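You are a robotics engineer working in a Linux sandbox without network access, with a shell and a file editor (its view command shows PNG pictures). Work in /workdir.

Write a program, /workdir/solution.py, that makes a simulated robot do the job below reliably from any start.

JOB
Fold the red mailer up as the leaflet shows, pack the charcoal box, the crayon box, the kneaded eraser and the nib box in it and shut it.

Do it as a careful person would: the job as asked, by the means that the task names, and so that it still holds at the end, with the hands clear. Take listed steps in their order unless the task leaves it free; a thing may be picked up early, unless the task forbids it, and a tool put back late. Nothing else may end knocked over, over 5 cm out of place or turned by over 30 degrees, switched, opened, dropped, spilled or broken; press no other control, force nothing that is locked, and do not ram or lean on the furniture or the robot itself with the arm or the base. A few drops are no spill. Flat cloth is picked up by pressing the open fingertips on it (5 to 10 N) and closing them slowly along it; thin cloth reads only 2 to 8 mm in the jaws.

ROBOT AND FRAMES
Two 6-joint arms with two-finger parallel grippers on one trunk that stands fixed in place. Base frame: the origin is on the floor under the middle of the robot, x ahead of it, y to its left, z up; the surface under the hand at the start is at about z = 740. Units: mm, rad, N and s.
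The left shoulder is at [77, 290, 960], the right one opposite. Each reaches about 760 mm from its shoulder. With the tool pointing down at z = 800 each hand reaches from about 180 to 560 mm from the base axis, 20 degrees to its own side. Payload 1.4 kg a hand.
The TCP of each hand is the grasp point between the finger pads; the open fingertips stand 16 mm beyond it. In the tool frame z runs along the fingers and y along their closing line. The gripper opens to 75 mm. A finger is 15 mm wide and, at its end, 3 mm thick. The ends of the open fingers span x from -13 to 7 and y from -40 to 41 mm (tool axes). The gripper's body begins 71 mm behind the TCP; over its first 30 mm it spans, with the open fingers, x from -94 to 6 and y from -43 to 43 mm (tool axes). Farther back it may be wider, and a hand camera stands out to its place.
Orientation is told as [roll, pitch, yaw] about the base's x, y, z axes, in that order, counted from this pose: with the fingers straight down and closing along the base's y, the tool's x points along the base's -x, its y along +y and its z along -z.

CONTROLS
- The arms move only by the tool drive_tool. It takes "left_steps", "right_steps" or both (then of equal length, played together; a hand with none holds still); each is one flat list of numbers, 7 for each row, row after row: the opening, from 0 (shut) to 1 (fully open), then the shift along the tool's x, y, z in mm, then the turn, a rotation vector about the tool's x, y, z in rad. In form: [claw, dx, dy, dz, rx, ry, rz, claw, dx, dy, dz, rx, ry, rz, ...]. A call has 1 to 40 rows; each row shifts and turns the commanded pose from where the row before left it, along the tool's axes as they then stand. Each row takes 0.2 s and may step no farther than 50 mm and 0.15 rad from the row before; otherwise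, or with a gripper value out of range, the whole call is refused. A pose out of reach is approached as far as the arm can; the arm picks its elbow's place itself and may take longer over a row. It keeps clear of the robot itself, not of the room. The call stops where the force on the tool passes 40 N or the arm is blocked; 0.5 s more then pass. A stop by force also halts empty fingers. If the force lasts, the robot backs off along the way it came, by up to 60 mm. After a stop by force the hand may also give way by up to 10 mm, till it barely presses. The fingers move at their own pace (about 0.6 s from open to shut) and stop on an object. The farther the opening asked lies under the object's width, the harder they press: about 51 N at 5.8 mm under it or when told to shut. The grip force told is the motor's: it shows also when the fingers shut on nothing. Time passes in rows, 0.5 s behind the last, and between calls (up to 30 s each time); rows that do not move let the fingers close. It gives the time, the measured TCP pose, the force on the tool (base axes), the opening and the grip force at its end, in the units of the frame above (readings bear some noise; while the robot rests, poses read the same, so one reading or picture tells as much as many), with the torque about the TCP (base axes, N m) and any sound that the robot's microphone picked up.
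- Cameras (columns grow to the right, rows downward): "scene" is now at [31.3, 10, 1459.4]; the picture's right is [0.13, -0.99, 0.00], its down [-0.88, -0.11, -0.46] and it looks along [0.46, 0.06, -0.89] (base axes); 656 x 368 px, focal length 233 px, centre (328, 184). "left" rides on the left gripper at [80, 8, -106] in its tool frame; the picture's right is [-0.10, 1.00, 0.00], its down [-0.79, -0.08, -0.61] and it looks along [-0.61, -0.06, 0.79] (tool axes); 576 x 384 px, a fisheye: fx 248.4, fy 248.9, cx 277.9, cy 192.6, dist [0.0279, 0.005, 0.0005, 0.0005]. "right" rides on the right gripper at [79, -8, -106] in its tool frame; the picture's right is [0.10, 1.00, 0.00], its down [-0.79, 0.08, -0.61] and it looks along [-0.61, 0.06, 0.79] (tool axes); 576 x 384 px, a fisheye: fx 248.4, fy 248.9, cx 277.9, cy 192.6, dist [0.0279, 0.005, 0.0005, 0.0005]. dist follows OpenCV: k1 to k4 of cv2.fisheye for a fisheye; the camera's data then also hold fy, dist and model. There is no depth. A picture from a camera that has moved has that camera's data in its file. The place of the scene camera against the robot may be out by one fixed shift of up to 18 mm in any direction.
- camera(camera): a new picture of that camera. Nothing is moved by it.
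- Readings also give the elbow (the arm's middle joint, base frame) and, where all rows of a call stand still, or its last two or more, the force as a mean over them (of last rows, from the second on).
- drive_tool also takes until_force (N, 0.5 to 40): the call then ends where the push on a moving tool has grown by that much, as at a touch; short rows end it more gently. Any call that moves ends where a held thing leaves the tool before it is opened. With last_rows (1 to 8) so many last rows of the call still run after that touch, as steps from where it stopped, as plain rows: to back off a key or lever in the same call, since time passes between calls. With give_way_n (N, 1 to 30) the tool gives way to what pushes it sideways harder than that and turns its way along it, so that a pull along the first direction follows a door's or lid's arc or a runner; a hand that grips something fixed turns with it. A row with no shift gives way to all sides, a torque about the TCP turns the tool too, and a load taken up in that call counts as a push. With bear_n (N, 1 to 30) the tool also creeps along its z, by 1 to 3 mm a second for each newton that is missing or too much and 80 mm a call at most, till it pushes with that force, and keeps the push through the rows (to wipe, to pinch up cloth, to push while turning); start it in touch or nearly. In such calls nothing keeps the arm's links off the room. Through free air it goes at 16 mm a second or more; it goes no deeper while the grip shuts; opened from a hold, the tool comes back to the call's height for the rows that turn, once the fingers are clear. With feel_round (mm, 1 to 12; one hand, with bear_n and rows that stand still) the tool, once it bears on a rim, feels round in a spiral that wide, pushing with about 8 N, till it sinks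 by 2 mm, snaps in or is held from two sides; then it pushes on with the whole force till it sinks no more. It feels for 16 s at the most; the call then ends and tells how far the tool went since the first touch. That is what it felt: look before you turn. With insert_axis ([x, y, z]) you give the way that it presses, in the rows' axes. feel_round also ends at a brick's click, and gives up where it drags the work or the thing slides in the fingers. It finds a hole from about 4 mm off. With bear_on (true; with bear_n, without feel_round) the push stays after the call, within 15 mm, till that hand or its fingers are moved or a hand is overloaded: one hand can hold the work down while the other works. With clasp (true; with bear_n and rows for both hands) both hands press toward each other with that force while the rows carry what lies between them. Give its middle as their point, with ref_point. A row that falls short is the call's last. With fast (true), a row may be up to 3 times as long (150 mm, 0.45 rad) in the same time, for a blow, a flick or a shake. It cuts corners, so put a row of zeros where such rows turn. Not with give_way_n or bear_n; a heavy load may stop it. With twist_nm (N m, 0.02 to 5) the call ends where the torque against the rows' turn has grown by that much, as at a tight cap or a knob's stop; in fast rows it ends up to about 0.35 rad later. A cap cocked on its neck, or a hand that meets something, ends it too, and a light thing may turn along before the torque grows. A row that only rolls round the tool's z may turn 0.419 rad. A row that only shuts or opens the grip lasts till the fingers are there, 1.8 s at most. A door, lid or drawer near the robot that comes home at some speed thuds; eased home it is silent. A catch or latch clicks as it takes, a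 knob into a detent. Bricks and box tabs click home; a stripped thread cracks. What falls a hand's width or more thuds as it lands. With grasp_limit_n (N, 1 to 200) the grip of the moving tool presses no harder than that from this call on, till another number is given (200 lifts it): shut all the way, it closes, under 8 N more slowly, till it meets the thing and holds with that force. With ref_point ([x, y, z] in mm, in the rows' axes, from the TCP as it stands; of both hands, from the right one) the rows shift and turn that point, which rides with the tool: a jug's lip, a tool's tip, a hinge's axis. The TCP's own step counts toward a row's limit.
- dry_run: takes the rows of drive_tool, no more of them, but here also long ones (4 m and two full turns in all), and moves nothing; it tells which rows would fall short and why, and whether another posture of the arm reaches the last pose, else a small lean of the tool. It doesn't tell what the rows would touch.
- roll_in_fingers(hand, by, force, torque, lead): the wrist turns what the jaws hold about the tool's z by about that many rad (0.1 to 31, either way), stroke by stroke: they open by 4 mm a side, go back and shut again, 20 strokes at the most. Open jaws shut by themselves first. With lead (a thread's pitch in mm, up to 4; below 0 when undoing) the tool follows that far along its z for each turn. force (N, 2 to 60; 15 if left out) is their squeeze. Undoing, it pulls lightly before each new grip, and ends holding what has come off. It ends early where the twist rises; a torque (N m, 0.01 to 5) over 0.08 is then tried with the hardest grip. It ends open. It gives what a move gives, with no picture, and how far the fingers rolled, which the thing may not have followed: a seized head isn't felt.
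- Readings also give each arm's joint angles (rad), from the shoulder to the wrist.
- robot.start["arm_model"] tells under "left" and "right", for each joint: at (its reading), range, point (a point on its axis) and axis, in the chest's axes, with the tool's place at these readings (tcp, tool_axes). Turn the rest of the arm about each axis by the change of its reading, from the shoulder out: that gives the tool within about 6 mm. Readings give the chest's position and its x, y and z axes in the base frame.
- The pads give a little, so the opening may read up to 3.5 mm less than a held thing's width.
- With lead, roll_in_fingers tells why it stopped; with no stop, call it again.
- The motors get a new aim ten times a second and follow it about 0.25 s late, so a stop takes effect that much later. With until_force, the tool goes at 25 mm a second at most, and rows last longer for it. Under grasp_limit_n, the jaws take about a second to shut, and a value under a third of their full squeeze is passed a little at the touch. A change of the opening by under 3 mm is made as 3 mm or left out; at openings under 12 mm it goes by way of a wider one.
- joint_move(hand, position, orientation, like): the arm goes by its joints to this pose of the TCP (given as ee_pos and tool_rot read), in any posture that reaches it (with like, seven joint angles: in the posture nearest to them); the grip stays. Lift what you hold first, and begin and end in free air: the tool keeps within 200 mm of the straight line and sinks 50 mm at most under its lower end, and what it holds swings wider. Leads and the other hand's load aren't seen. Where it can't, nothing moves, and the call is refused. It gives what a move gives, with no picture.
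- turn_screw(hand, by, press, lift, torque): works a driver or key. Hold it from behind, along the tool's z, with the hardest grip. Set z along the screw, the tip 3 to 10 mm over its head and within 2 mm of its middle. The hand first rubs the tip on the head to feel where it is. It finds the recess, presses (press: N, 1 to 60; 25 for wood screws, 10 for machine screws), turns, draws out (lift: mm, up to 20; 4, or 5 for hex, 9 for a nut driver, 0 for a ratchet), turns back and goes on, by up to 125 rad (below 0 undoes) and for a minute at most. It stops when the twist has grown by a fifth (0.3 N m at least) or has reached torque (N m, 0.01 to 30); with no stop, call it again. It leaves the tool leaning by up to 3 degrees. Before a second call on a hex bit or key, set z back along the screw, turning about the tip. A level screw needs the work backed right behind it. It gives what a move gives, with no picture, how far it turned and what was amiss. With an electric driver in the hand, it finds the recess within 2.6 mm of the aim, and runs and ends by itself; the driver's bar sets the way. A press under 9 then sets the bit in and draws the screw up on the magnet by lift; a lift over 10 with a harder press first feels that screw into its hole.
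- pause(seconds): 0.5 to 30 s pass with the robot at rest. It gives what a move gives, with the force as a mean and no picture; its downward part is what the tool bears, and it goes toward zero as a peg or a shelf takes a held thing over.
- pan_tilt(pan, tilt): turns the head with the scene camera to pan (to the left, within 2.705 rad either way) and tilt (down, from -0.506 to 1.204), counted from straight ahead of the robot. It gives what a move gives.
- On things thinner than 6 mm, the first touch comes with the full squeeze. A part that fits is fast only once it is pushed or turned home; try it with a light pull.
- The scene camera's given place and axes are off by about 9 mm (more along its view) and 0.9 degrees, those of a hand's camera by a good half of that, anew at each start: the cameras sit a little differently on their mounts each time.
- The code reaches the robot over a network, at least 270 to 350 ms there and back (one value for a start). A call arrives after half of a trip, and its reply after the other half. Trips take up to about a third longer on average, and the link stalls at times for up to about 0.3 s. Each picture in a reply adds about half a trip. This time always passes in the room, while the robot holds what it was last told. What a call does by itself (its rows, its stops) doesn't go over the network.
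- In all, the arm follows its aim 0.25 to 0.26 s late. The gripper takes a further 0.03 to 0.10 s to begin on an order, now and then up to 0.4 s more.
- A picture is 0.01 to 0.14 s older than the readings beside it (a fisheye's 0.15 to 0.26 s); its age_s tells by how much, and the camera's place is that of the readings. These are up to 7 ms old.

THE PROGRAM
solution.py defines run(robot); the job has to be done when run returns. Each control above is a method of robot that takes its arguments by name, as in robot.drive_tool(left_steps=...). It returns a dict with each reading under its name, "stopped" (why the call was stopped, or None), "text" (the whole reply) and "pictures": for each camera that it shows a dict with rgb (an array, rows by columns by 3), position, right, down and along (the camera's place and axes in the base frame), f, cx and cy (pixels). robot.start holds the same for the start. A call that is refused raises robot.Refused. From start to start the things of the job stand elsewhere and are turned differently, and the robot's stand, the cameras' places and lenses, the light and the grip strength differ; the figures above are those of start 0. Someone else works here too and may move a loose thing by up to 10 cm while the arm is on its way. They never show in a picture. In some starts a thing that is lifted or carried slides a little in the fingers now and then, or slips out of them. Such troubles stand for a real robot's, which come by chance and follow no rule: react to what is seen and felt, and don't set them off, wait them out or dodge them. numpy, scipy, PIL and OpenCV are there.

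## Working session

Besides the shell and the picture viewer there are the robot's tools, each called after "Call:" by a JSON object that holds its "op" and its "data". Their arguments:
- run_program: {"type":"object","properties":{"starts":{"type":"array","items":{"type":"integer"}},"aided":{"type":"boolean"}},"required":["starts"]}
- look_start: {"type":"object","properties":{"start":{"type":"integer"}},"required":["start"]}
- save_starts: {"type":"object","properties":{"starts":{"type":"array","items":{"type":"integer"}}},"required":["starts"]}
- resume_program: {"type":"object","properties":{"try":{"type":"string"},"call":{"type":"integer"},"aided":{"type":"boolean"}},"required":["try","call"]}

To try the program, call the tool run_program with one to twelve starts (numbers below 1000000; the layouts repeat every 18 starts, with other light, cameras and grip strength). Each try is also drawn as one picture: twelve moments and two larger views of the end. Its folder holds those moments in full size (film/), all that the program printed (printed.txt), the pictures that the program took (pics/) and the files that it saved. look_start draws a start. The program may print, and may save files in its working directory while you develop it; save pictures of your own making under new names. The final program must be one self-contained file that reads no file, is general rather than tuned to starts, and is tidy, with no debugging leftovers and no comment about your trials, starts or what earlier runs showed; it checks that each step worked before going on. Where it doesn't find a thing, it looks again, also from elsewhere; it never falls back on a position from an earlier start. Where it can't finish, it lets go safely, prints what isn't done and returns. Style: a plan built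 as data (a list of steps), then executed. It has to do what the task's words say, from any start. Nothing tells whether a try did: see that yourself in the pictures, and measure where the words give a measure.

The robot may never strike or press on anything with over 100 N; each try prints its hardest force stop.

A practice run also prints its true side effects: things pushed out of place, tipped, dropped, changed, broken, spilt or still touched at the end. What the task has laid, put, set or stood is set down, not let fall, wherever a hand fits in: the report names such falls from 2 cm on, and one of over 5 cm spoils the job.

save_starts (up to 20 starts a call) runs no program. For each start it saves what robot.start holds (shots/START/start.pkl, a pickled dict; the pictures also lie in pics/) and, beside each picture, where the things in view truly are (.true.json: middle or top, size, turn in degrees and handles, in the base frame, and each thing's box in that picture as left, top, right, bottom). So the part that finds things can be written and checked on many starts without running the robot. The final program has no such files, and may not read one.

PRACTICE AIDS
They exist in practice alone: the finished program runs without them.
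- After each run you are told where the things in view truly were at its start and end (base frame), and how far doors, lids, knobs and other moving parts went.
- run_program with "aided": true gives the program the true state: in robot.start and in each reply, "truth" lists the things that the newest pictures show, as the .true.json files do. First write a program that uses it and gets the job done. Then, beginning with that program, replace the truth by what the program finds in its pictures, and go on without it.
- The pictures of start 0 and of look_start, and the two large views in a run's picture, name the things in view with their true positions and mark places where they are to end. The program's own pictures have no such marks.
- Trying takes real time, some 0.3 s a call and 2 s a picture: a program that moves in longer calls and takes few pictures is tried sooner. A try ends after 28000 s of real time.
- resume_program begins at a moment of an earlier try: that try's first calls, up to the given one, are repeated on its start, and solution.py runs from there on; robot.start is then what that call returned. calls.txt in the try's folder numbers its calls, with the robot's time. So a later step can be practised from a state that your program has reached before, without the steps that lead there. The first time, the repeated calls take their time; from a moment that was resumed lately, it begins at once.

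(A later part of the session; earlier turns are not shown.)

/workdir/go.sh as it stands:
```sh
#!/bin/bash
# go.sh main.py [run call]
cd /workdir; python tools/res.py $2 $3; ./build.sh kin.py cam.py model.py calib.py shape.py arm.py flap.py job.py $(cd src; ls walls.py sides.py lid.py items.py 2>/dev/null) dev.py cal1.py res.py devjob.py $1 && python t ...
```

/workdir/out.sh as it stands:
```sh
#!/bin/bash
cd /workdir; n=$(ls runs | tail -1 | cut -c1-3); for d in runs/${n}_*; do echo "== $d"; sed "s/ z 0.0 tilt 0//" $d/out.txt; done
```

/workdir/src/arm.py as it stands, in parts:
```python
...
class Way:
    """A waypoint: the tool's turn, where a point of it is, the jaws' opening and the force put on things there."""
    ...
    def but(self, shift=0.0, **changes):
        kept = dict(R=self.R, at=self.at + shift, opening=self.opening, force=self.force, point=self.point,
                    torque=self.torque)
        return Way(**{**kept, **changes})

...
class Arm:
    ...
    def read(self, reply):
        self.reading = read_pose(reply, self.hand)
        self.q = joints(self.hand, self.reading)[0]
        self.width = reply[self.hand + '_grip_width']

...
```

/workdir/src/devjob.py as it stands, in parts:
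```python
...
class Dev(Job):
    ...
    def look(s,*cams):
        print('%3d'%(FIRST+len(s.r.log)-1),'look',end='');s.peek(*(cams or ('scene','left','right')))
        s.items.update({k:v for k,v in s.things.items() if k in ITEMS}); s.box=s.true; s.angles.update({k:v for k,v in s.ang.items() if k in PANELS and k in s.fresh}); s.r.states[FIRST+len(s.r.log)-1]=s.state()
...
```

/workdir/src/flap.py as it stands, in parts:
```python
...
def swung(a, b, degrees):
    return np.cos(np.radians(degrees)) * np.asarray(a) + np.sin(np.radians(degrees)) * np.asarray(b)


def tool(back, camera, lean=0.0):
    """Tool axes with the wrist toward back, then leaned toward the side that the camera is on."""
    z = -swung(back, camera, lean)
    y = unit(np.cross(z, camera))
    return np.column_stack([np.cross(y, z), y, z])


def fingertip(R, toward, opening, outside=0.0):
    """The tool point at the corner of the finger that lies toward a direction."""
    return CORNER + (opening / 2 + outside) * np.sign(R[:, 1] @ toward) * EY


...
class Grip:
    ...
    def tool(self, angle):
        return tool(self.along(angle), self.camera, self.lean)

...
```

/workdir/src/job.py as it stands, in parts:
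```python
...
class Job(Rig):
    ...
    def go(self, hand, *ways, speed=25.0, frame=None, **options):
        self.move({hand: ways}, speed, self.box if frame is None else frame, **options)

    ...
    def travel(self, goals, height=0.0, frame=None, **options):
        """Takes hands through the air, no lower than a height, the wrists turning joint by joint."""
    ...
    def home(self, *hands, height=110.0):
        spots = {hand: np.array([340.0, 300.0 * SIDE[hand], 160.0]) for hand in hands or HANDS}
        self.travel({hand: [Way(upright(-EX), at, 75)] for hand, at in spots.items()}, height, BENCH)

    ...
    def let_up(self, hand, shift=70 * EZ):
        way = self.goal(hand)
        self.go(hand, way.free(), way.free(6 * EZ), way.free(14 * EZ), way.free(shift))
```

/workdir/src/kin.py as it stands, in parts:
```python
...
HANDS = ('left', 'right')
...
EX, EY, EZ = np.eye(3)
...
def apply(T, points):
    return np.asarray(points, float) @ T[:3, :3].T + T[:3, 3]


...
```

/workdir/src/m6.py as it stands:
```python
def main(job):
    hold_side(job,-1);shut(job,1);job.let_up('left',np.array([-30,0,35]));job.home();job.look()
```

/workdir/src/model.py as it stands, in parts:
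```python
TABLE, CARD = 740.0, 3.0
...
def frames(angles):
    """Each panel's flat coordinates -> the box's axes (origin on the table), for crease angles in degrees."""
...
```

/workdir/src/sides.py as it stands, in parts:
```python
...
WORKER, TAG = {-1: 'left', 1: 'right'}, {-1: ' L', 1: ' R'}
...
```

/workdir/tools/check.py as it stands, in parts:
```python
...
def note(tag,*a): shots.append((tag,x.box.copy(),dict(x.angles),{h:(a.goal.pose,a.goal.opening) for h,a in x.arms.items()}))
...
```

```bash
cd /workdir && cat src/lid.py src/items.py src/dev.py src/devjob.py src/m5.py src/m6.py src/m4.py src/cal1.py
```

```text
def on_lid(job, lid):
    """Flat coordinates of the lid and its flaps -> the box's axes, with the lid at this angle."""
    return frames({**job.angles, 'lid': lid})['lid'] @ pose(None, -CARD / 2 * EZ)


def tip_tuck(job, s):
    """Pinches the tuck flap and turns it level while leaning the lid back."""
    hand, grip = WORKER[s], Grip(WORKER[s], 'tuck', (s * 50, 203.8), 45.6, s, 42)

    def way(lid, slope, depth=18.0, opening=0.0, share=0.0):
        return grip.way(slope - lid, depth, opening, 3.3 * share, 200 * share).carried(on_lid(job, lid))
    lid = job.angles['lid']
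    slope = np.clip(lid + job.angles['tuck'], 20, 60)
    job.travel({hand: [way(lid, slope, -25, 50), way(lid, slope, -5, 50)]}, 150)
    job.go(hand, way(lid, slope, opening=50), *[way(lid, slope)] * 3, speed=7)
    job.note('pinch', hand)
    job.go(hand, *[way(*np.array([lid, slope]) * (1 - t) + np.array([-37, 77]) * t, share=min(1, 2 * t))
                   for t in np.linspace(0.2, 1, 5)], *[way(-37, 77, share=1)] * 15, speed=6)
    job.note('tipped', hand, *HANDS)
    job.angles.update(lid=-13, tuck=max(66, job.angles['tuck']))
    slope = min(80, job.angles['tuck'] - 13)
    job.go(hand, way(-13, slope), *[way(-13, slope, opening=40)] * 2, way(-13, slope, -25, 40), speed=10)


def lean_lid(job, s):
    """Pushes the lid back by the tuck flap's edge, out of the way of the hands that pack."""
    hand, R = WORKER[s], tool(swung(EZ, -EY, 25), s * EX, 30)

    def way(lid, push=0.0):
        edge = apply(frames({**job.angles, 'lid': lid})['tuck'], (s * 45, 249.4, 0))
        return Way(R, edge - 5 * EY, 0, push * EY, TIP - 18 * EZ)
    start = way(job.angles['lid'])
    job.travel({hand: [start.but([s * 60, -35, 10]), start.but(-15 * EY)]}, 130)
    job.go(hand, start, way(-20, 1), *[way(-33, 1.4)] * 15, speed=8)
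    job.note('leaned', hand, *HANDS)
    job.go(hand, start, start.but([s * 60, -35, 10]), speed=15)
    job.angles['lid'] = -16


def tip_wing(job, s):
    """Pinches a wing of the lid and turns it to the front."""
    hand, name = WORKER[s], 'wing' + TAG[s]
    grip = Grip(hand, name, (s * 86.9, 156), 43.1, s, -25)

    def way(angle, depth=14.0, opening=0.0, torque=0.0):
        return grip.way(angle, depth, opening, torque=torque).carried(on_lid(job, job.angles['lid']))
    start = max(12.0, job.angles[name])
    job.travel({hand: [way(start, -30, 50).but(-40 * EY), way(start, -25, 50), way(start, -5, 50)]}, 100)
    job.go(hand, way(start, opening=50), *[way(start)] * 3, speed=7)
    job.note('pinch', hand)
    job.go(hand, *[way(angle, torque=100) for angle in np.linspace(start + 15, 100, 5)], *[way(100, torque=100)] * 8, speed=8)
    job.note('tipped', hand)
    job.angles[name] = 54
    job.go(hand, way(54), *[way(54, opening=40)] * 2, way(54, -30, 40), speed=12)


def fold_wing(job, s):
    hand, name = WORKER[s], 'wing' + TAG[s]

    def way(angle, share=1.0, radius=31.0):
        T = frames({**job.angles, 'lid': job.angles['lid'] - share * np.interp(angle, (100, 160), (0, 4)), name: angle})[name]
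        azimuth = np.interp(angle, (30, 90, 165), (12, 28, 64))
        R = tool(swung(swung(s * EX, -EY, azimuth), EZ, 20), swung(s * EX, -EY, azimuth + 90))
        return Way(R, apply(T, (s * (86.9 + radius), 152, -CARD / 2)), 0, share * 85 / radius * T[:3, 2], CORNER)
    rest = job.angles[name]
    start = way(rest - 30, 0)
    job.travel({hand: [start.but([s * 35, -25, 0]), start.but(25 * s * EX), start]})
    job.go(hand, *[way(rest + t * (168 - rest), min(1, 2 * t)) for t in np.linspace(0, 1, 9)], *[way(168)] * 20, speed=8)
    job.angles[name] = 165
    job.note('wing', hand, hand, 'scene')
    job.angles[name] = 92
    job.go(hand, way(130, 0.5), way(100, 0.1), way(65, 0), way(65, 0).but([s * 40, -20, 0]), speed=10)


def hold_side(job, s):
    """Bears down on a side wall, the fingertips astride its outer edge."""
    way = Way(leaning(s, 38, 20), (s * 100.5, -30, 50), 16, -8 * EZ, CORNER)
    job.travel({WORKER[s]: [way.free([s * 30, 0, 35]), way.free(15 * EZ)]}, 80)
    job.go(WORKER[s], way.free(-2 * EZ), way, speed=4)
    job.note('hold', WORKER[s])


def shut(job, s):
    """Astride the lid's edge, pulls the lid over, bends the tuck flap in and leads it down behind the front wall."""
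    hand, lid, tuck = WORKER[s], job.angles['lid'], job.angles['tuck']

    def way(lid, tilt, opening, depth, moment=0.0, squeeze=0.0):
        R, T = tool(swung(EZ, -EY, tilt), s * EX, np.interp(lid, (-5, 35), (42, 15))), on_lid(job, lid)
        edge, behind = apply(T, (s * 15, 203.8, 0)), max(lid, tilt)
        return Way(R, edge + depth * swung(-EZ, EY, behind), opening,
                   moment / (99 - depth) * T[:3, 2] + squeeze * swung(EY, EZ, tilt), fingertip(R, EY, opening))

    def rolled(lid, angle, skew):
        across, deep = 45.6 * swung(-EY, EX, angle + skew)[:2]
        slope, squeeze = np.radians(skew), min(200, 3.6 * (angle - tuck)) / max(deep, 10)
        return way(lid, lid - skew, across + (deep + 10) * np.tan(slope) + 3, (deep + 10) / np.cos(slope),
                   130 + squeeze * (99 * np.cos(slope) - deep), squeeze)
    job.travel({hand: [way(lid, 10, 74, 0).but([0, 11, 40])]}, 195)
    job.go(hand, way(lid, 8, 74, 16).but(11 * EY), way(lid, 8, 74, 16), speed=6)
    for k in ((5, 2, 74, 22, 60), (20, 0, 74, 28, 100), (35, 0, 74, 33, 130), (45, 0, 74, 35, 150)):
        job.go(hand, way(*k), speed=6)
        job.note('lid%d' % k[0], hand, *HANDS)
    for k in ((45, 80, 36), (43, 100, 26), (41, 120, 16), (39, 140, 8), (37, 168, 3)):
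        job.go(hand, rolled(*k), speed=4)
        job.note('roll%d' % k[1], hand, *HANDS)
    job.robot.pause(seconds=4)
    for k in ((38, 30, 20, 36, 60), (45, 18, 38, 36, 110), (55, 26, 38, 36, 150), (63, 33, 38, 36, 170), (69, 37, 38, 36, 180),
              (71, 20, 54, 37, 180), (74, 0, 70, 37, 190), (82, 0, 70, 37, 200), (90, 0, 70, 37, 300), (90, 0, 70, 37, 700)):
        job.go(hand, way(*k), speed=6)
        job.note('lid%d' % k[0], hand, *HANDS)
    job.let_up(hand)
ITEMS = {'charcoal box': (82.0, 32.0), 'kneaded eraser': (42.0, 32.0), 'nib box': (52.0, 26.0),
         'crayon box': (70.0, 30.0)}
SLOTS = {"charcoal box": -17.0, "kneaded eraser": -60.0, "nib box": 63.0, "crayon box": 25.0}
ITEM_HEIGHT, ITEM_SQUEEZE, PACK_LEAN = 16.0, 6.0, 39.0
PADS = np.array([2.0, 0.0, 11.0])


def footprint(name, margin=0.0):
    x, y = np.array(ITEMS[name]) / 2 + margin
    return block((-x, 0, x), (-y, 0, y), [0])


def gap_to(name, place, points):
    """How far the nearest of some points is from an item."""
    half = np.r_[ITEMS[name], ITEM_HEIGHT] / 2
    return np.linalg.norm(np.maximum(np.abs(apply(inv(place), points) - half * EZ) - half, 0), axis=-1).min()


def grasps(job, name, place, leans, stretch=False):
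    """Ways to hold an item, in its own axes, as (merit, hand, way); with stretch, also awkward ones."""
    length, width = ITEMS[name]
    sides = [(s * EX, width, length) for s in (-1, 1)] + [(s * EY, length, width) for s in (-1, 1) if stretch]
    for hand, (camera, span, depth), lean, near in product(HANDS, sides, leans, (0, 1) if stretch else (0,)):
        way = Way(tool(EZ, camera, lean), 9.5 * EZ + near * (depth / 2 - 7) * camera, min(75.0, span + 22), point=PADS)
        tips = apply(place @ way.pose, TIP + block((-8, 8), (-way.opening / 2 - 3, way.opening / 2 + 3), [0]))
        if span < 72 and all(gap_to(other, at, tips) > 3 for other, at in job.items.items() if other != name):
            room = min(ease(hand, place @ way.but(z * EZ).pose) for z in (0, 35))
            yield min(room, 0.1 if span > 60 or near or lean > 48 else 0.4 if span > width else 0.5), hand, way


def packable(job, name, place):
    return max((room for room, _, _ in grasps(job, name, place, [PACK_LEAN])), default=-1.0)


def in_the_way(job, name, place, margin):
    """Whether an item there lies where the blank will sweep or the hands will work."""
    corners = apply(place, footprint(name, margin))
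    middles = np.array([apply(box, MIDDLE) for box in slide(job.box, job.sideways())])
    return (np.linalg.norm(corners[:, None] - middles, axis=2).min() < 228
            or ((corners[:, 0] < middles[-1, 0] + 45) & (np.abs(corners[:, 1] + 35) < 305)).any())


def parking_spot(job, name, hand, way):
    options, start = [], job.items[name][:3, 3]
    for x, y in product(np.arange(job.near + 30, job.far - 60, 20), np.arange(-400, job.leftmost + 1, 20)):
        for yaw in np.radians([0, -30 * np.sign(y)]) if y * SIDE[hand] > 200 else ():
            spot = on_table(x, y, yaw + np.pi * (way.R[0, 0] > 0.5))
            if in_the_way(job, name, spot, 10) or any(gap_to(other, at, apply(spot, footprint(name))) < 35
                                                      for other, at in job.items.items() if other != name):
                continue
            room = min(ease(hand, spot @ way.pose), packable(job, name, spot), 0.35)
            options.append((room - np.linalg.norm(spot[:3, 3] - start) / 3000, spot))
    return easiest(options)


def pick(job, name, hand, way, lift):
    """Takes an item off the table, after a look at it from just above; tells whether it is held."""
    for _ in range(3):
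        was = job.items[name]
        job.travel({hand: [way.but(45 * EZ, opening=75)]}, job.clear_height(), was)
        job.find(name, hand)
        if np.abs(apply(was, footprint(name)) - apply(job.items[name], footprint(name))).max() < 15:
            break
    place = job.items[name]
    job.go(hand, way.but(22 * EZ), way, way, speed=10, frame=place)
    job.go(hand, *[way.but(opening=0)] * 6, frame=place, grasp_limit_n=ITEM_SQUEEZE)
    job.go(hand, way.but(lift * EZ, opening=0), speed=15, frame=place)
    return holds(job, hand)


def holds(job, hand):
    return job.arms[hand].width > 18


def set_down(job, hand, way, place, spare, away):
    job.go(hand, way.but(6 * EZ, opening=0), way.but(-EZ, opening=0), way.but(-EZ, opening=0), speed=6, frame=place)
    opened = way.but(opening=job.arms[hand].width + spare)
    job.go(hand, opened, opened, opened.but(0.25 * away), opened.but(away), speed=15, frame=place, grasp_limit_n=200)


def park(job, name):
    hand, way = easiest([(merit * (1 - abs(way.R[2, 0] + 0.5) / 10), (hand, way))
                         for merit, hand, way in grasps(job, name, job.items[name], (0, 20, 35, 45, 51), True)], 0.0)
    spot = parking_spot(job, name, hand, way)
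    if pick(job, name, hand, way, 22):
        job.travel({hand: [way.but(22 * EZ, opening=0)]}, 0, spot)
        job.items[name] = spot
    set_down(job, hand, way, job.items[name], 22, 50 * EZ)


def pack(job, name):
    """Carries an item over the front wall, in under the lid's flap, and sets it down in its place in the row."""
    hand, way = easiest((merit, (hand, way)) for merit, hand, way in grasps(job, name, job.items[name], [PACK_LEAN]))
    if not pick(job, name, hand, way, 22):
        return set_down(job, hand, way, job.items[name], 22, 50 * EZ)
    x, held = SLOTS[name], way.but(opening=0)

    def place(y, z, pitch=0.0, x=x):
        R = turn(-0.004 * SLOTS[name] * EY) @ turn(np.radians(pitch) * EX) @ turn(-np.sign(way.R[0, 0]) * np.pi / 2 * EZ)
        return pose(R, (x, y, CARD + z + 0.06 * abs(SLOTS[name])))
    job.travel({hand: [held.carried(place(-30, 25, x=-165 * SIDE[hand]))]})
    job.go(hand, held.carried(place(-30, 66, 8, -150 * SIDE[hand])), held.carried(place(-25, 66, 8)))
    job.note('over', hand)
    job.go(hand, *[held.carried(place(*at)) for at in ((-2, 64, 8), (0, 35, 8), (3, 15, 4))], speed=12)
    set_down(job, hand, way, job.box @ place(4, 0), 5, 20 * EZ)
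    job.note('down', hand)
    free = way.but(opening=job.goal(hand).opening)
    job.go(hand, *[free.carried(place(*at)) for at in ((-12, 35, 6), (-30, 66, 8), (-30, 66, 8, -150 * SIDE[hand]))])
    job.items[name] = job.box @ place(4, 0)
import pickle as _pk


class Logged:
    def __init__(self, robot):
        self.r = robot; self.start = robot.start; self.Refused = robot.Refused
        self.log = [('start', {}, self._slim(robot.start))]; self.notes = []; self.states = {}

    def _slim(self, r):
        r = dict(r)
        r['pictures'] = {c: {k: v for k, v in p.items() if k != 'rgb'} for c, p in r.get('pictures', {}).items()}
        return r

    def __getattr__(self, name):
        def f(**kw):
            try:
                r = getattr(self.r, name)(**kw)
            except self.Refused as e:
                self.log.append((name, kw, {'refused': str(e), 'pictures': {}}))
                raise
            self.log.append((name, kw, self._slim(r)))
            return r
        return f

    def note(self, *a):
        self.notes.append((len(self.log) - 1,) + a)

    def dump(self):
        _pk.dump((self.log, self.notes), open('log.pkl', 'wb')); _pk.dump(self.states, open('states.pkl', 'wb'))


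_out = open('out.txt', 'w')


def print(*a, end='\n'):
    _out.write(' '.join(str(x) for x in a) + end); _out.flush()
np.set_printoptions(suppress=True, linewidth=200)
SHORT={'front wall':'front','back wall':'back','lid':'lid','lid tuck flap':'tuck','tuck flap':'tuck'}
for _t,_n in (('L','left'),('R','right')):
    SHORT.update({_n+' '+k:v+' '+_t for k,v in {'front ear':'front ear','back ear':'back ear','outer wall':'outer','wall top':'top','inner wall':'inner','lid wing':'wing'}.items()})
class Dev(Job):
    def __init__(s,robot):
        Job.__init__(s,robot); s.r=robot
        for h in HANDS: s.arms[h].flaws=np.array(CAL[h]); s.arms[h].rest(s.arms[h].width if s.arms[h].width>15 else 0)
        s.off=on_table(*PLACE)@inv(on_table(377,3,np.radians(-87))); s.true=s.box=on_table(*PLACE); s.ang={}; s.things={}
        s.far,s.near,s.leftmost=725,307,350
        s.items={n:s.off@on_table(x,y,np.radians(a)) for n,(x,y,a) in zip(ITEMS,((542,316,-117),(378,283,107),(585,-254,97),(357,-305,-44)))}
        robot.job=s
        if RESUME:
            st=_pk.loads(RESUME)
            for h,d in st.pop('arms').items(): d['goal']=Way(*d['goal']);s.arms[h].__dict__.update(d)
            s.__dict__.update(st)
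    def state(s):
        st={k:v for k,v in s.__dict__.items() if k in('box','angles','rests','items','far','near','leftmost','ang','carrying','true','packed','head','holder')}
        st['arms']={h:dict(a.__dict__,goal=(a.goal.R,a.goal.at,a.goal.opening,a.goal.force,a.goal.point,a.goal.torque)) for h,a in s.arms.items()}
        return _pk.dumps(st)
    def find(s,name,h):
        if hasattr(s,'mock'): return
        print('%3d'%(FIRST+len(s.r.log)-1),'find',name,end='');s.peek(h);print((place_of(inv(s.items[name])@s.things[name])*[1,1,57.3]).round(0));s.items[name]=s.things[name]
    def move(s,*a,**k):
        n=len(s.heard)
        try: Job.move(s,*a,**k)
        finally:
            ex=[l for l in s.heard[n:].split('\n') if l and not l.startswith(('left_','right_','left joints','right joints','chest','head','time'))]
            if ex: print('TEXT',ex)
            if not hasattr(s,'mock'): s.r.states[FIRST+len(s.r.log)-1]=s.state()
    def peek(s,*cams):
        old=dict(s.ang);s.fresh=set()
        for c in cams:
            for t in s.r.camera(camera=c)['truth']:
                if t['name']=='red mailer':
                    s.true=s.off@on_table(*t['centre'][:2],np.radians(t['yaw'])); s.m=t
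                elif 'now' in t: n=SHORT.get(t['name'][11:],t['name'][11:]);s.ang[n]=t['now'];s.fresh.add(n)
                elif 'centre' in t and 'yaw' in t: s.things[t['name']]=s.off@on_table(*t['centre'][:2],np.radians(t['yaw']))
        print('  | box',(place_of(inv(s.box)@s.true)*[1,1,57.3]).round(0),'z',s.m['centre'][2]-741,'tilt',s.m['tilt'],{k:v for k,v in s.ang.items() if abs(v-old.get(k,0))>1.6})
    def note(s,tag,h,*cams):
        a=s.arms[h];g=s.goal(h)
        print('%3d'%(FIRST+len(s.r.log)-1),tag,h[0],s.where(h,g.point).round(1),'goal',g.at.round(1),'F',(s.box[:3,:3].T@a.felt(g.point)).round(1),'w',a.width,end='')
        s.peek(*(cams or [h]))
    def look(s,*cams):
        print('%3d'%(FIRST+len(s.r.log)-1),'look',end='');s.peek(*(cams or ('scene','left','right')))
        s.items.update({k:v for k,v in s.things.items() if k in ITEMS}); s.box=s.true; s.angles.update({k:v for k,v in s.ang.items() if k in PANELS and k in s.fresh}); s.r.states[FIRST+len(s.r.log)-1]=s.state()
def run(robot):
    robot=Logged(robot)
    try: main(Dev(robot))
    except Exception:
        import traceback;print(traceback.format_exc()[-700:])
    finally: robot.dump()
def main(job):
    press_home(job,1);job.look('scene','right');job.angles['back']=90
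    tip_tuck(job,1);job.look('scene','right')
    tip_wing(job,1);job.look('right');fold_wing(job,1);job.home('right');job.look()
    release_front(job,1);job.home('left');job.look()
    hold_front(job,-1);job.look('right','scene')
    tip_wing(job,-1);job.look('left');fold_wing(job,-1);job.home('left');job.look()
    release_front(job,-1);job.home('right');job.look()
    for name in ('kneaded eraser','nib box','charcoal box','crayon box'):
        pack(job,name);job.home();job.look();print(name,(place_of(inv(job.box)@job.items[name])*[1,1,57.3]).round(0))
    shut(job,1);job.home('right');job.look()
def main(job):
    hold_side(job,-1);shut(job,1);job.let_up('left',np.array([-30,0,35]));job.home();job.look()
def main(job):
    job.go('right',job.goal('right').but(40*EZ,opening=75),grasp_limit_n=200);job.look()
    for name in ITEMS:
        if in_the_way(job,name,job.items[name],0) or packable(job,name,job.items[name])<.2: park(job,name);job.find(name,'scene');print(place_of(job.items[name]))
    for i in range(2):
        drag(job,job.sideways());job.look('scene')
        if len(slide(job.box,job.sideways()))<2: break
    job.home('left')
    for i in range(3): raise_front(job,'right');job.look('scene','right')
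    for i in range(3): raise_back(job,'left','right');job.look('scene','left')
CAL={'left': [-0.00559844508548318, -0.004254773464648818, 0.0012413814850654537, 0.003896082896246, 0.031218411704069672, -0.0021596579725001465, 0.0007607682899146385, 0.0006987827796622716, 0.0006369689391065109, 0.006413598851696023, 0.005073898596261931, 0.005016403982611668, 0.0024183171842282257, 0.002189412491406209, 0.0022030991019151755, 0.0014936375097000297, 0.0011124660359267547, 0.0009800202502243728, -0.0004637910808391951, -0.012496081251960599, -4.70726093394269e-05, 4.7043033126073945, -1.4766272366654685, 2.8337142593343874, -0.008173049323984823, 0.001961565591374687, 0.0006324109041983762, 3.980936664617798, -1.6245055641381594, -3.239380184200088, -0.17448119971062642, 0.2108370365914217, 0.13589439447057425], 'right': [0.011030768217497777, -0.008411697329829191, -0.0020847238739151834, -0.06574227516449005, -0.009421785698960605, -0.01800980113090543, 0.0006838148457650418, 0.0006575271738240695, 0.0006505874602290927, 0.00479873295894852, 0.005574846155483621, 0.0049556341506680965, 0.0027134297619139237, 0.0021790302454322073, 0.0021947908136392747, 0.000544423155210654, 0.0016315933941436934, 0.0006530054992987362, -0.00466070555193887, -0.0030740575620395796, -7.960185236106622e-05, -4.8082399769917386, 1.3574100463756058, 1.7396784504473428, -0.003590632068941396, -0.0035338096821084363, -0.001978018553711499, -1.146970013900528, -5.1346855653969525, 6.171802204500614, -0.03949174368806349, 0.21442527567240707, 0.04880576349678313]}
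PLACE=[381.61940726597385, 8.29854175575967, -1.5064801034288289]
```

```bash
cd /workdir && cat src/calib.py src/shape.py; ls tools; cat tools/common.py tools/mont.py tools/check.py tools/res.py build.sh
```

```text
LINK_MASS = np.array([1.5, 1.0, 0.45, 0.4, 0.6])
STIFFNESS = np.array([80.0, 80.0, 80.0, 10.0, 10.0, 10.0])
FLAWS = {'zero': (np.zeros(6), [0.015, 0.012, 0.012, 0.04, 0.04, 0.02]),
         'sag': (0.053 / STIFFNESS, 0.012 / STIFFNESS),
         'play': (np.array([2.2, 2.2, 2.2, 1.3, 1.3, 1.3]) * 1e-3, [6e-4] * 6),
         'stand': (np.zeros(6), [0.005, 0.005, 0.005, 6, 6, 3]),
         'mount': (np.zeros(6), [0.008, 0.008, 0.008, 4, 4, 4]),
         'lens': (np.zeros(3), [1.5, 1.5, 1.0])}
FLAW_MEAN, FLAW_SPREAD = [np.concatenate([v[i] for v in FLAWS.values()]) for i in (0, 1)]
FINGERTIPS = np.array([[2.0, -38.5, 16.0], [2.0, 38.5, 16.0]])


def twist(x):
    return pose(turn(x[:3]), x[3:6])


def gravity(hand, q):
    """The torque (N m) that the arm's own weight puts on each joint."""
    T, axes, at = chain(hand, q)
    centres = np.array([(at[1] + at[2]) / 2, (at[2] + at[3]) / 2, 0.2 * at[3] + 0.8 * at[4],
                        at[4] + 20 * T[:3, 2], at[4] + 75 * T[:3, 2] + 8 * T[:3, 0]])
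    load = np.triu(np.ones((6, 5)), -1) * LINK_MASS
    lever = load @ centres - load.sum(1)[:, None] * at
    return 9.81e-3 * (axes[:, 1] * lever[:, 0] - axes[:, 0] * lever[:, 1])


def true_pose(hand, flaws, q, load):
    """Where the tool truly is when the motors read q and the joints bear this load."""
    middle = pose(None, (400, 0, TABLE))
    return (middle @ twist(flaws[18:24]) @ inv(middle)
            @ forward(hand, q + flaws[:6] + flaws[6:12] * load + flaws[12:18] * np.tanh(load / 0.05)))


def with_lens(picture, lens):
    return dict(picture, cx=picture['cx'] + lens[0], cy=picture['cy'] + lens[1], f=picture['f'] + lens[2],
                fy=picture.get('fy', picture['f']) + lens[2])


def slopes(f, x, steps):
    r = f(x)
    return r, np.column_stack([(f(x + d) - r) / s for d, s in zip(np.diag(steps), steps)])


def sample(image, pixels, border=0):
    flat = np.asarray(pixels, np.float32).reshape(len(pixels), -1, 2)
    out = cv2.remap(image, flat, None, cv2.INTER_LINEAR, borderValue=border)
    return out.reshape(pixels.shape[:-1] + image.shape[2:])


def redness(picture):
    rgb = picture['rgb'].astype(np.float32)
    return rgb[..., 0] - (rgb[..., 1] + rgb[..., 2]) / 2


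def red_mask(picture):
    r, g, b = cv2.split(cv2.GaussianBlur(picture['rgb'].astype(np.float32), (0, 0), 0.8))
    return (r > 1.45 * g + 6) & (r > 1.35 * b + 6) & (g - b < 0.2 * (r - b) + 4)


def edge_normals(picture, points, ways):
    pixels = project(picture, points)
    d = project(picture, points + 0.5 * ways) - pixels
    return pixels, np.column_stack([-d[:, 1], d[:, 0]]) / np.maximum(np.linalg.norm(d, axis=1), 1e-9)[:, None]


def find_edges(red, clear, pixels, normals, window):
    """For each pixel, the sharpest end of red along its outward normal, and whether there is one."""
    t = np.arange(-window - 3, window + 3.1, 0.25)
    profile = sample(red, pixels[:, None] + t[None, :, None] * normals[:, None])
    fall = -4 * gaussian_filter1d(profile, 5, axis=1, order=1)[:, 12:-12]
    best = fall.argmax(1)
    found = pixels + (t[12:-12][best] - 0.25)[:, None] * normals
    good = (fall.max(1) > 6) & (best > 0) & (best < fall.shape[1] - 1)
    return found, good & (sample(clear, found) > 0.99) & (sample(clear, pixels) > 0.99)


def fit_flat(picture, clear, seen, windows):
    """Refines the flat blank's pose in a camera's axes; gives it with its weights, or None."""
    points, ways = FLAT_EDGES
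    red = redness(picture)
    for window in windows:
        pixels, normals = edge_normals(picture, apply(seen, points), ways @ seen[:3, :3].T)
        found, good = find_edges(red, clear, pixels, normals, window)
        if good.sum() < 60:
            return None

        def miss(x):
            at = project(with_lens(picture, x[6:]), apply(twist(x) @ seen, points[good]))
            return ((at - found[good]) * normals[good]).sum(1)
        for _ in range(4):
            r, J = slopes(miss, np.zeros(9), [1e-5] * 3 + [1e-3] * 6)
            w = 1 / (1 + (r * 8 / window) ** 2)
            H = (J.T * w) @ J
            seen = twist(-np.linalg.solve(H[:6, :6] + 1e-3 * np.eye(6), (J.T * w)[:6] @ r)) @ seen
    if (np.abs(r) < 1.0).sum() < max(60, 0.6 * good.sum()):
        return None
    spread = np.linalg.inv(H + 1e-6 * np.eye(9)) * 0.3 ** 2 + np.diag([1.1e-3] * 3 + [0.3] * 3 + [0.01] * 3) ** 2
    return seen, np.linalg.cholesky(np.linalg.inv(spread)).T


def calibrate(views, tips, places):
    """Fits both arms' flaws and the blank's places to the views of the flat blank and of the fingertips."""
    n = len(FLAW_MEAN)
    mean = np.concatenate([FLAW_MEAN, FLAW_MEAN] + list(places))
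    spread = np.concatenate([FLAW_SPREAD, FLAW_SPREAD] + [[40, 40, 0.1]] * len(places))
    x = mean.copy()
    for round_ in range(4):
        H, g, misses = np.diag(spread ** -2.0), (x - mean) / spread ** 2, []
        for view in views:
            hand = view['hand']

            def miss(y):
                camera = true_pose(hand, y, view['q'], view['load']) @ twist(y[24:30]) @ view['mount']
                off = inv(camera) @ on_table(*y[n:]) @ inv(view['seen'])
                return view['weights'] @ np.r_[cv2.Rodrigues(off[:3, :3])[0].ravel(), off[:3, 3], y[30:33]]
            at = np.r_[np.arange(n) + n * HANDS.index(hand), np.arange(3) + 2 * n + 3 * view['place']]
            r, J = slopes(miss, x[at], spread[at] * 1e-2)
            w = 1.0 if round_ < 2 else 1 / (1 + r @ r / 60)
            H[np.ix_(at, at)] += w * J.T @ J
            g[at] += w * J.T @ r
            misses.append(np.linalg.norm(r))
        for hand, (picture, mount, pixels) in tips.items():
            def miss(y):
                return (project(with_lens(picture, y[6:]), apply(inv(twist(y) @ mount), FINGERTIPS))
                        - pixels).ravel() / 0.5
            at = np.arange(24, 33) + n * HANDS.index(hand)
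            r, J = slopes(miss, x[at], spread[at] * 1e-2)
            H[np.ix_(at, at)] += J.T @ J
            g[at] += J.T @ r
        x = x - np.linalg.solve(H, g)
    return dict(zip(HANDS, x[:2 * n].reshape(2, n))), list(x[2 * n:].reshape(-1, 3)), misses
def block(xs, ys, zs):
    return np.array([(x, y, z) for x in xs for y in ys for z in zs], float)


def rod(a, b, radius):
    u = unit(np.cross(b - a, [0.3, 0.5, 0.1]))
    v = np.cross(unit(b - a), u)
    return np.array([end + radius * (np.cos(t) * u + np.sin(t) * v)
                     for end in (a, b) for t in np.arange(8) * np.pi / 4])


def hand_parts(hand, width):
    """The hand as the corners of convex parts, in tool axes."""
    cuts = [(16, -6, 7, 2.5), (0, -17, 7.5, 4), (-24, -38, 9, 10), (-36, -55, 9.5, 15), (-47, -94, 10, 20),
            (-64, -94, 10, 24)]
    parts = [np.vstack([block((x0, x1), (s * width / 2, s * (width / 2 + thick)), [z]) for z, x0, x1, thick in pair])
             for s in (-1, 1) for pair in zip(cuts, cuts[1:])]
    y = 8 * SIDE[hand]
    return parts + [block((-94, 10), (-43, 43), (-82, -55)), block((-94, -70), (-18, 18), (-112, -82)),
                    rod(np.array([-44, 0, -82]), np.array([-44, 0, -195]), 31),
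                    block((-20, 72), (y - 8, y + 8), (-126, -114)), block((68, 100), (y - 15, y + 15), (-136, -104))]


def arm_parts(hand, T, width):
    """The hand, wrist and arm as convex parts in the base frame."""
    _, axes, at = chain(hand, joints(hand, T)[0])
    out = SIDE[hand] * axes[4]
    return [apply(T, part) for part in hand_parts(hand, width)] + [
        rod(at[4] + 25 * out, at[4] + 90 * out, 32), rod(at[3] - 36 * axes[3], at[3] + 36 * axes[3], 36),
        rod(at[3], at[4] + 60 * out, 30), rod(at[2], at[3], 45), rod(at[1], at[2], 45)]
calls.py
check.py
common.py
env.py
layouts.py
mock.py
mont.py
pre.py
res.py
shots.py
top.py
trace.py
view.py
import sys,glob,pickle,json,os
import numpy as np,cv2
np.set_printoptions(precision=2,suppress=True,linewidth=200)
sys.path.insert(0,'/workdir/tools')
from mont import mont,rd
def use(g,*names):
    for n in names: exec(compile(open(f'/workdir/src/{n}.py').read(),f'/workdir/src/{n}.py','exec'),g)
def load(n):
    d=rd(n); log,notes=pickle.load(open(d+'/log.pkl','rb'))
    return d,log,notes
def shots(n):
    """(call index, camera, picture, last reading, reply)"""
    d,log,notes=load(n); out=[]; last=None
    fs=sorted(glob.glob(d+'/pics/*.png'),key=lambda f:int(os.path.basename(f).split('_')[0]))
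    calls=[(i,c) for i,(name,kw,r) in enumerate(log) if i>0 for c in r['pictures']]
    off=int(os.path.basename(fs[-1]).split('_')[0])-calls[-1][0] if calls else 0
    for i,(name,kw,r) in enumerate(log):
        if 'left_ee_pos' in r: last=r
        for c,p in r['pictures'].items():
            p=dict(p); 
            if i==0: f=f'{d}/pics/000_{c}.png'
            else: f=fs[len(fs)-len(calls)+calls.index((i,c))]
            if not os.path.exists(f): continue
            p['rgb']=cv2.imread(f)[:,:,::-1].copy(); p['file']=os.path.basename(f)
            out.append((i,c,p,last,r))
    return out
import sys,cv2,glob,numpy as np,os
# mont.py run cols scale idx...
def rd(n):
    a=str(n).split('/')
    if a[0]=='last': a[0]=sorted(os.listdir('/workdir/runs'))[-1][:3]
    return sorted(glob.glob(f'/workdir/runs/{int(a[0]):03d}_'+('start'+a[1] if len(a)>1 else '*')))[0]
def mont(ims,cols,out='/workdir/pics/t.png',sc=1.0):
    H=max(i.shape[0] for i in ims);W=max(i.shape[1] for i in ims)
    ims=[cv2.copyMakeBorder(i,0,H-i.shape[0],0,W-i.shape[1],cv2.BORDER_CONSTANT) for i in ims]
    while len(ims)%cols: ims.append(np.zeros_like(ims[0]))
    m=np.vstack([np.hstack(ims[i:i+cols]) for i in range(0,len(ims),cols)])
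    cv2.imwrite(out,cv2.resize(m,None,fx=sc,fy=sc,interpolation=cv2.INTER_CUBIC if sc>1 else cv2.INTER_AREA))
if __name__=='__main__':
    d=rd(sys.argv[1]);cols=int(sys.argv[2]);sc=float(sys.argv[3])
    fs=sorted(glob.glob(d+'/pics/*.png'),key=lambda f:int(os.path.basename(f).split('_')[0]))
    fs=[f for f in fs if not os.path.basename(f).startswith('000')]
    if len(sys.argv)>4:
        a=sys.argv[4]
        if len(sys.argv)>5: fs=[f for f in fs if any(c in os.path.basename(f) for c in sys.argv[5].split(','))]
        fs=eval('fs['+a+']') if ':' in a else [f for f in fs if int(os.path.basename(f).split('_')[0]) in eval('['+a+']')]
    ims=[]
    for f in fs:
        im=cv2.imread(f)
        if 'scene' not in f: im=im[::-1,::-1].copy()
        else: im=cv2.resize(im[110:258,217:439],(576,384),interpolation=cv2.INTER_CUBIC)
        cv2.putText(im,os.path.basename(f)[:-4],(4,18),0,0.6,(0,255,255),2);ims.append(im)
    mont(ims,cols,sc=sc); print(len(fs))
import sys;sys.path.insert(0,'/workdir/tools')
from view import *
import traceback
os.chdir('/tmp');g={};exec(compile(open('/workdir/solution.py').read(),'/workdir/solution.py','exec'),g);g['print']=lambda *a,**k:None
m=Mock(g,1);x=g['Dev'](m);rows={h:[] for h in x.arms};x.mock=True
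orig=g['Arm'].row;total=[0];shots=[]
def row(a,w):
    r=orig(a,w);rows[a.hand].append((w.pose,w.opening,min(a.solve(w)[1],g['joints'](a.hand,a.command)[1]),a.command));return r
g['Arm'].row=row
def drive(**kw):
    n=max(map(len,rows.values()));best=(99,-1,-1);st=(99,-1,-1);low=(999,-1);room=9;far=0;total[0]+=n*.2+.9
    S={k:v for k,v in slabs(g,x.box,x.angles).items() if x.angles['back']<=70 or k not in('lid','tuck','wing L','wing R')};names=list(S);card=((99,0,0),'');lid=((99,0,0),'')
    U={k:v for k,v in slabs(g,x.box,{**x.angles,'back':90,'tuck':max(15,x.angles['tuck'])}).items() if k in('lid','tuck','wing L','wing R')} if x.angles['back']>70 else {}
    for k in list(range(0,n,3))+[n-1]:
        P={};C={}
        for h,a in x.arms.items():
            T,o,r,c=rows[h][k] if rows[h] else (a.goal.pose,a.goal.opening,9,a.command);C[h]=g['arm_parts'](h,c,o);P[h]=g['arm_parts'](h,T,o);room=min(room,r)
            if rows[h]:
                st=min(st,closest(P[h][:-1],[STAND],99),closest(C[h][:-1],[STAND],99));low=min([low]+[(p[:,2].min()-740,i) for i,p in enumerate(P[h]) if i not in(0,5,1,6)])
                Q=np.vstack(P[h]);far=max(far,(Q[:,0]-.15*(Q[:,2]-740)).max())
        card=min([card]+[(closest([p for i,p in enumerate(P[h]) if i not in(0,1,5,6)],list(S.values()),99),h+' row %d/%d'%(k,n)) for h in rows])
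        if U: lid=min([lid]+[(closest([p+1e3*(i in(0,1,5,6)) for i,p in enumerate(P[h])],list(U.values()),99),h+' row %d/%d'%(k,n)) for h in rows])
        best=min(best,closest(P['left'],P['right'],99),closest(C['left'],C['right'],99))
    m.n+=1
    if card[0][0]<(5 if card[0][1] in(0,3) else 14): print(m.n,'card',card[1],'%.0f'%card[0][0],[n for i,n in enumerate(NAMES) if i not in(0,1,5,6)][card[0][1]],names[card[0][2]],[s.name for s in traceback.extract_stack() if 'solution' in s.filename][1])
    if lid[0][0]<15: print(m.n,'LID',lid[1],'%.0f'%lid[0][0],NAMES[lid[0][1]],list(U)[lid[0][2]],[s.name for s in traceback.extract_stack() if 'solution' in s.filename][1])
    if best[0]<20 or st[0]<20 or low[0]<8 or room<.08 or far>x.far-8:
        f=[s for s in traceback.extract_stack() if 'solution' in s.filename and s.name not in('move','go','travel','main')]
        print(m.n,'/'.join(s.name+':%d'%s.lineno for s in f),[h for h in rows if rows[h]],'arms %.0f %s %s'%(best[0],NAMES[best[1]],NAMES[best[2]]),'stand %.0f %s'%(st[0],NAMES[st[1]]),'low %.0f %s'%(low[0],NAMES[low[1]]),'room %.2f'%room,'far %d'%(far-x.far))
    r={'text':'left_','stopped':None}
    for h,a in x.arms.items():
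        T=g['forward'](h,a.aim);rows[h].clear()
        r.update({h+'_ee_pos':T[:3,3],h+'_tool_rot':g['Rot'].from_matrix(T[:3,:3]@g['DOWN']).as_euler('xyz'),h+'_grip_width':max(2,a.goal.opening),h+'_force':[0,0,0],h+'_grasp_force':0})
    m.log.append((0,0,r));return r
m.drive_tool=drive;m.pause=lambda **k:None
def note(tag,*a): shots.append((tag,x.box.copy(),dict(x.angles),{h:(a.goal.pose,a.goal.opening) for h,a in x.arms.items()}))
x.look=lambda *a:None;x.note=note
x.far=float(os.environ.get('FAR',x.far))
try: g['main'](x);print('ok',m.n,'calls %.0f s'%total[0])
except g['Trouble'] as e: print('call',m.n+1,e,{h:a.aim.round(2) for h,a in x.arms.items()},[s.name+':%d'%s.lineno for s in traceback.extract_tb(e.__traceback__)][1:-3])
pickle.dump(shots,open('/tmp/shots.pkl','wb'))
import sys,pickle;sys.path.insert(0,'/workdir/tools')
from mont import rd
import os
st=None;n=0
if len(sys.argv)>2:
    n=int(sys.argv[2]);f=rd(sys.argv[1])+'/states.pkl'
    if os.path.exists(f): S=pickle.load(open(f,'rb'));st=S[max(k for k in S if k<=n)]
open('/workdir/src/res.py','w').write('RESUME=%r\nFIRST=%d\n'%(st,n))
#!/bin/bash
cd /workdir/src; cat "$@" > ../solution.py
```

```bash
cd /workdir && grep -n "tipped" runs/065*/out.txt | cut -c1-250; python - <<'E'
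s=open('src/lid.py').read()
i=s.index('def hold_side')
s=s[:i]+'''LID_MOMENT, ON_TUCK = 260.0, 29.0


def astride_lid(job, s, lid, tuck, on_lid_by, spare=0.0, tilt=None, moment=LID_MOMENT, front=True):
    """One fingertip on the tuck flap and the other on the lid, the crease between them."""
    T = frames({**job.angles, 'lid': lid, 'tuck': tuck})
    a, b = apply(T['tuck'], (0, 203.8 + ON_TUCK, -CARD / 2)), apply(T['lid'], (0, 203.8 - on_lid_by, -CARD / 2))
    tilt = np.degrees(np.arctan2(b[2] - a[2], b[1] - a[1])) if tilt is None else tilt
    R, opening, at = tool(swung(EZ, -EY, tilt), s * EX, np.interp(lid, (0, 50), (42, 25))), np.linalg.norm(a - b) + spare, a if front else b
    push = swung(-EZ, -EY, np.interp(lid, (0, 45), (15, 0)))
    return Way(R, at, opening, moment / np.cross(at - (0, 51.6, 54.4), push)[0] * push,
               fingertip(R, -EY if front else EY, opening, 0.7))


def shut(job, s):
    """Draws the lid over by its tuck flap, squeezes the flap in and leads it down behind the front wall."""
    hand, lid, tuck = WORKER[s], job.angles['lid'], job.angles['tuck']

    def way(*at, **how):
        return astride_lid(job, s, *at, **how)
    start = way(lid, tuck, ON_TUCK, 14, 0, 0)
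    job.travel({hand: [start.but([s * 60, 0, 25]), start.but(20 * EZ)]}, 195)
    job.go(hand, start, speed=6)
    job.note('touch', hand, *HANDS)
    for angles in ((lid + 3, lid + 12), (lid + 22, 20), (32, 44, 55)):
        job.go(hand, *[way(angle, tuck + np.interp(angle, (20, 55), (12, 7)), ON_TUCK, 16, 0, min(LID_MOMENT, 35 + 8.5 * (angle - lid)))
                       for angle in angles], speed=6)
        job.note('lid%d' % angles[-1], hand, *HANDS)
    job.go(hand, *[way(55, tuck + 7, ON_TUCK, spare, 0) for spare in (12, 8, 4, 0)], speed=6)
    job.note('meet', hand, *HANDS)
    for angles in ((80, 90), (100, 110, 120)):
        job.go(hand, *[way(55, angle, ON_TUCK, -3) for angle in angles], speed=14)
        job.note('tuck%d' % angles[-1], hand, *HANDS)
    job.go(hand, way(63, 120, ON_TUCK, -3), way(72, 120, ON_TUCK, -3), speed=5)
    job.note('in', hand, *HANDS)
    job.go(hand, *[way(72, angle, ON_TUCK, spare, front=False) for angle, spare in ((110, -2), (100, -1), (92, 0))],
           way(75, 90, ON_TUCK, 8, 20, front=False), way(78, 90, ON_TUCK, 18, 10, front=False), speed=14)
    job.note('free', hand, *HANDS)
    for moment in (300, 900):
        job.go(hand, way(91, 90, ON_TUCK, 18, 10, moment, False), speed=4)
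        job.note('down', hand, *HANDS)
    job.let_up(hand)
'''
open('src/lid.py','w').write(s)
open('src/m6.py','w').write('''def main(job):
    shut(job,1);job.home('right');job.look()
''')
E
./go.sh m6.py 65 329
```

```text
4:205 tipped r [ 52.7  86.4 144. ] goal [ 50.   84.5 139.9] F [-0.2  3.7 -1.7] w 1.9  | box [ 0.  0. -0.] z 0.0 tilt 0 {'tuck': 109.3, 'lid': -26.3, 'back': 84.8}
7:214 tipped r [ 81.5  32.4 107.1] goal [ 81.8  35.3 110.8] F [ 0.6 -0.9  1.6] w 2.2  | box [ 0.  0. -0.] z 1.0 tilt 0 {'wing R': 99.4}
14:244 tipped l [-83.5  31.  104.3] goal [-81.8  34.9 110.8] F [-0.6 -0.9  1. ] w 2.2  | box [-1. -1. -0.] z 1.0 tilt 0 {'wing L': 99.7}
call 1 the right hand cannot reach [536. -54. 940.] {'left': array([-0.  ,  0.23,  1.83,  1.09,  1.54, -0.  ]), 'right': array([ 0.29,  0.91,  0.68,  1.36,  0.92, -1.07])} ['main:1277', 'shut:877', 'travel:655', 'move:1249']
```

```bash
cd /workdir && python - <<'E'
s=open('src/lid.py').read()
s=s.replace("start = way(lid, tuck, ON_TUCK, 14, 0, 0)","start = way(lid, tuck, ON_TUCK, 14, 18, 0)")
s=s.replace("[start.but([s * 60, 0, 25]), start.but(20 * EZ)]}, 195)","[start.but([s * 125, 0, 15]), start.but(15 * EZ)]}, 150)")
s=s.replace("ON_TUCK, 16, 0, min(LID","ON_TUCK, 16, np.interp(angle, (0, 44), (18, 0)), min(LID")
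open('src/lid.py','w').write(s)
E
./go.sh m6.py 65 329
```

```text
2 LID right row 2/3 13 f+2 tuck shut
3 LID right row 0/5 12 f+2 tuck shut
4 LID right row 7/8 13 f-2 tuck shut
5 LID right row 3/12 0 f-2 tuck shut
6 LID right row 0/4 4 f-4 tuck shut
ok 14 calls 35 s
```

Call:
{"op": "resume_program", "data": {"try": "065_start1", "call": 329, "aided": true}}

```text
start 1: the program ran to its end; ended at 808 s after 39 calls; force stops 0; side effects: kit nibs was dropped, not set down; nib box was let fall 8 cm into its place; picture: runs/067_start1/film.png
truly, at the start (base frame, mm): red mailer middle [377.0, 3.0, 741.0], turned -87.0 degrees; charcoal box middle [542.0, 316.0, 748.0], turned -117.0 degrees; red mailer inside top [381.0, 3.0, 743.0], turned -87.0 degrees; crayon box middle [357.0, -305.0, 748.0], turned -44.0 degrees; kneaded eraser middle [378.0, 283.0, 748.0], turned 107.0 degrees; nib box middle [585.0, -254.0, 748.0], turned 97.0 degrees; red mailer right front ear middle [306.0, -118.0, 741.0], turned to -0.0 degrees (shut 90.0, open 0.0); red mailer left front ear middle [295.0, 117.0, 741.0], turned to -0.0 degrees (shut 90.0, open 0.0); red mailer left wall top middle [370.0, 158.0, 741.0], turned to -0.0 degrees (shut 90.0, open 0.0); red mailer left inner wall middle [368.0, 187.0, 741.0], turned to 0.0 degrees (shut 90.0, open 0.0); red mailer left outer wall middle [371.0, 128.0, 741.0], turned to -0.0 degrees (shut 90.0, open 0.0); red mailer right outer wall middle [383.0, -122.0, 741.0], turned to -0.0 degrees (shut 90.0, open 0.0); red mailer right wall top middle [384.0, -152.0, 741.0], turned to -0.0 degrees (shut 90.0, open 0.0); red mailer right inner wall middle [386.0, -180.0, 741.0], turned to 0.0 degrees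 (shut 90.0, open 0.0); red mailer front wall middle [299.0, -1.0, 741.0], turned to 0.0 degrees (shut 90.0, open 0.0); red mailer left back ear middle [448.0, 124.0, 741.0], turned to 0.0 degrees (shut 90.0, open 0.0)
truly, at the end (base frame, mm): red mailer middle [455.0, -7.0, 741.0], turned -88.0 degrees; charcoal box middle [460.0, 10.0, 751.0], turned -180.0 degrees; red mailer inside top [459.0, -7.0, 743.0], turned -88.0 degrees; crayon box middle [462.0, -31.0, 751.0], turned 2.0 degrees; kneaded eraser middle [456.0, 53.0, 751.0], turned -179.0 degrees; nib box middle [413.0, -161.0, 748.0], turned -18.0 degrees; red mailer left wall top middle [453.0, 88.0, 795.0], turned to 82.9 degrees (shut 90.0, open 0.0); red mailer left lid wing middle [451.0, 79.0, 809.0], turned to 91.3 degrees (shut 90.0, open 0.0); red mailer right lid wing middle [456.0, -94.0, 809.0], turned to 91.5 degrees (shut 90.0, open 0.0); red mailer right wall top middle [458.0, -103.0, 794.0], turned to 93.9 degrees (shut 90.0, open 0.0); red mailer left outer wall middle [453.0, 91.0, 768.0], turned to 89.5 degrees (shut 90.0, open 0.0); red mailer right outer wall middle [458.0, -106.0, 768.0], turned to 89.5 degrees (shut 90.0, open 0.0); red mailer left inner wall middle [453.0, 84.0, 770.0], turned to 96.2 degrees (shut 90.0, open 0.0); red mailer right inner wall middle [458.0, -99.0, 768.0], turned to 85.3 degrees (shut 90.0, open 0.0); red mailer tuck flap middle [403.0, -9.0, 849.0], turned to 49.5 degrees (shut 90.0, open 0.0); red mailer front wall middle [404.0, -9.0, 768.0], turned to 90.9 degrees (shut 90.0, open 0.0)
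truly, parts that move: red mailer right front ear turns from 90 (shut) to 0 (open) degrees: -0 at the start, -0 to 89.4 on the way, 89.4 at the end; red mailer left front ear turns from 90 (shut) to 0 (open) degrees: -0 at the start, -0 to -0 on the way, -0 at the end; red mailer left wall top turns from 90 (shut) to 0 (open) degrees: -0 at the start, -0 to 82.9 on the way, 82.9 at the end; red mailer left inner wall turns from 90 (shut) to 0 (open) degrees: 0 at the start, 0 to 96.2 on the way, 96.2 at the end; red mailer left outer wall turns from 90 (shut) to 0 (open) degrees: -0 at the start, -0 to 89.5 on the way, 89.5 at the end; red mailer right outer wall turns from 90 (shut) to 0 (open) degrees: -0 at the start, -0 to 89.5 on the way, 89.5 at the end; red mailer right wall top turns from 90 (shut) to 0 (open) degrees: -0 at the start, -0 to 93.9 on the way, 93.9 at the end; red mailer right inner wall turns from 90 (shut) to 0 (open) degrees: 0 at the start, 0 to 85.3 on the way, 85.3 at the end
```

```bash
cd /workdir && ./out.sh; python tools/mont.py last 4 0.6 : left
```

```text
== runs/067_start1
331 touch r [ -9.7  53.2 170.4] goal [  0.   53.8 171.3] F [ 1.6 -0.8  2.2] w 65.9  | box [-1.  0. -0.] {'tuck': 63.7}
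334 lid0 r [ -9.3  24.8 161.1] goal [  0.   26.8 163.6] F [ 1.6 -1.2  0. ] w 65.5  | box [-1.  0. -0.] {'tuck': 78.4, 'lid': 0.3, 'back': 91.1}
337 lid20 r [ -8.2  -7.9 144.5] goal [  0.   -9.4 148.1] F [ 1.  -1.  -1.3] w 65.5  | box [-1.  0. -0.] {'tuck': 83.2, 'lid': 18.9}
340 lid55 r [ -7.3 -55.3  96.6] goal [  0.  -53.3  97.9] F [ 0.2  0.3 -2.3] w 65.9  | box [-1.  2. -0.] {'tuck': 86.7, 'lid': 43.3}
343 meet r [ -7.5 -48.3  95.2] goal [  0.  -53.3  97.9] F [ 0.1 -0.6 -1.9] w 48.8  | box [-1.  1. -0.] {'tuck': 91.3, 'lid': 48.3}
TEXT ['stopped in row 2 (right hand): the held thing left the tool; the commanded pose is now the measured one']
346 tuck90 r [-11.6 -28.9  91.7] goal [-11.6 -28.9  91.7] F [ 0.1 -0.2  0.1] w 40.0  | box [-1.  1. -0.] {'lid': 56.7}
349 tuck120 r [ -1.2 -45.8  74.6] goal [  0.  -32.6  83.8] F [ 0.4  1.1 -2.1] w 28.1  | box [ 0. 10.  2.] {'tuck': 76.5, 'lid': 68.3}
352 in r [ -0.  -47.8  49.4] goal [  0.  -37.5  57.7] F [-0.   1.4 -3. ] w 28.1  | box [ 1. 12.  2.] {'tuck': 73.3, 'lid': 81.3}
355 free r [  3.2 -16.9  65.9] goal [  0.  -15.9  71.4] F [ 0.3 -1.2 -1.7] w 61.4  | box [ 1. 13.  2.] {'tuck': 62.1}
358 down r [  4.9 -17.   60.2] goal [  0.  -18.   55.6] F [-1.3  1.2 -7.7] w 61.4  | box [ 2. 13.  2.] {'tuck': 47.4, 'lid': 85.7}
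361 down r [  5.9 -16.2  60.1] goal [  0.  -18.   55.6] F [ -1.1   0.8 -16.3] w 61.4  | box [ 2. 13.  2.] {'tuck': 42.4}
365 look  | box [ 1. 12.  2.] {'tuck': 49.5, 'lid': 52.1}
12
```

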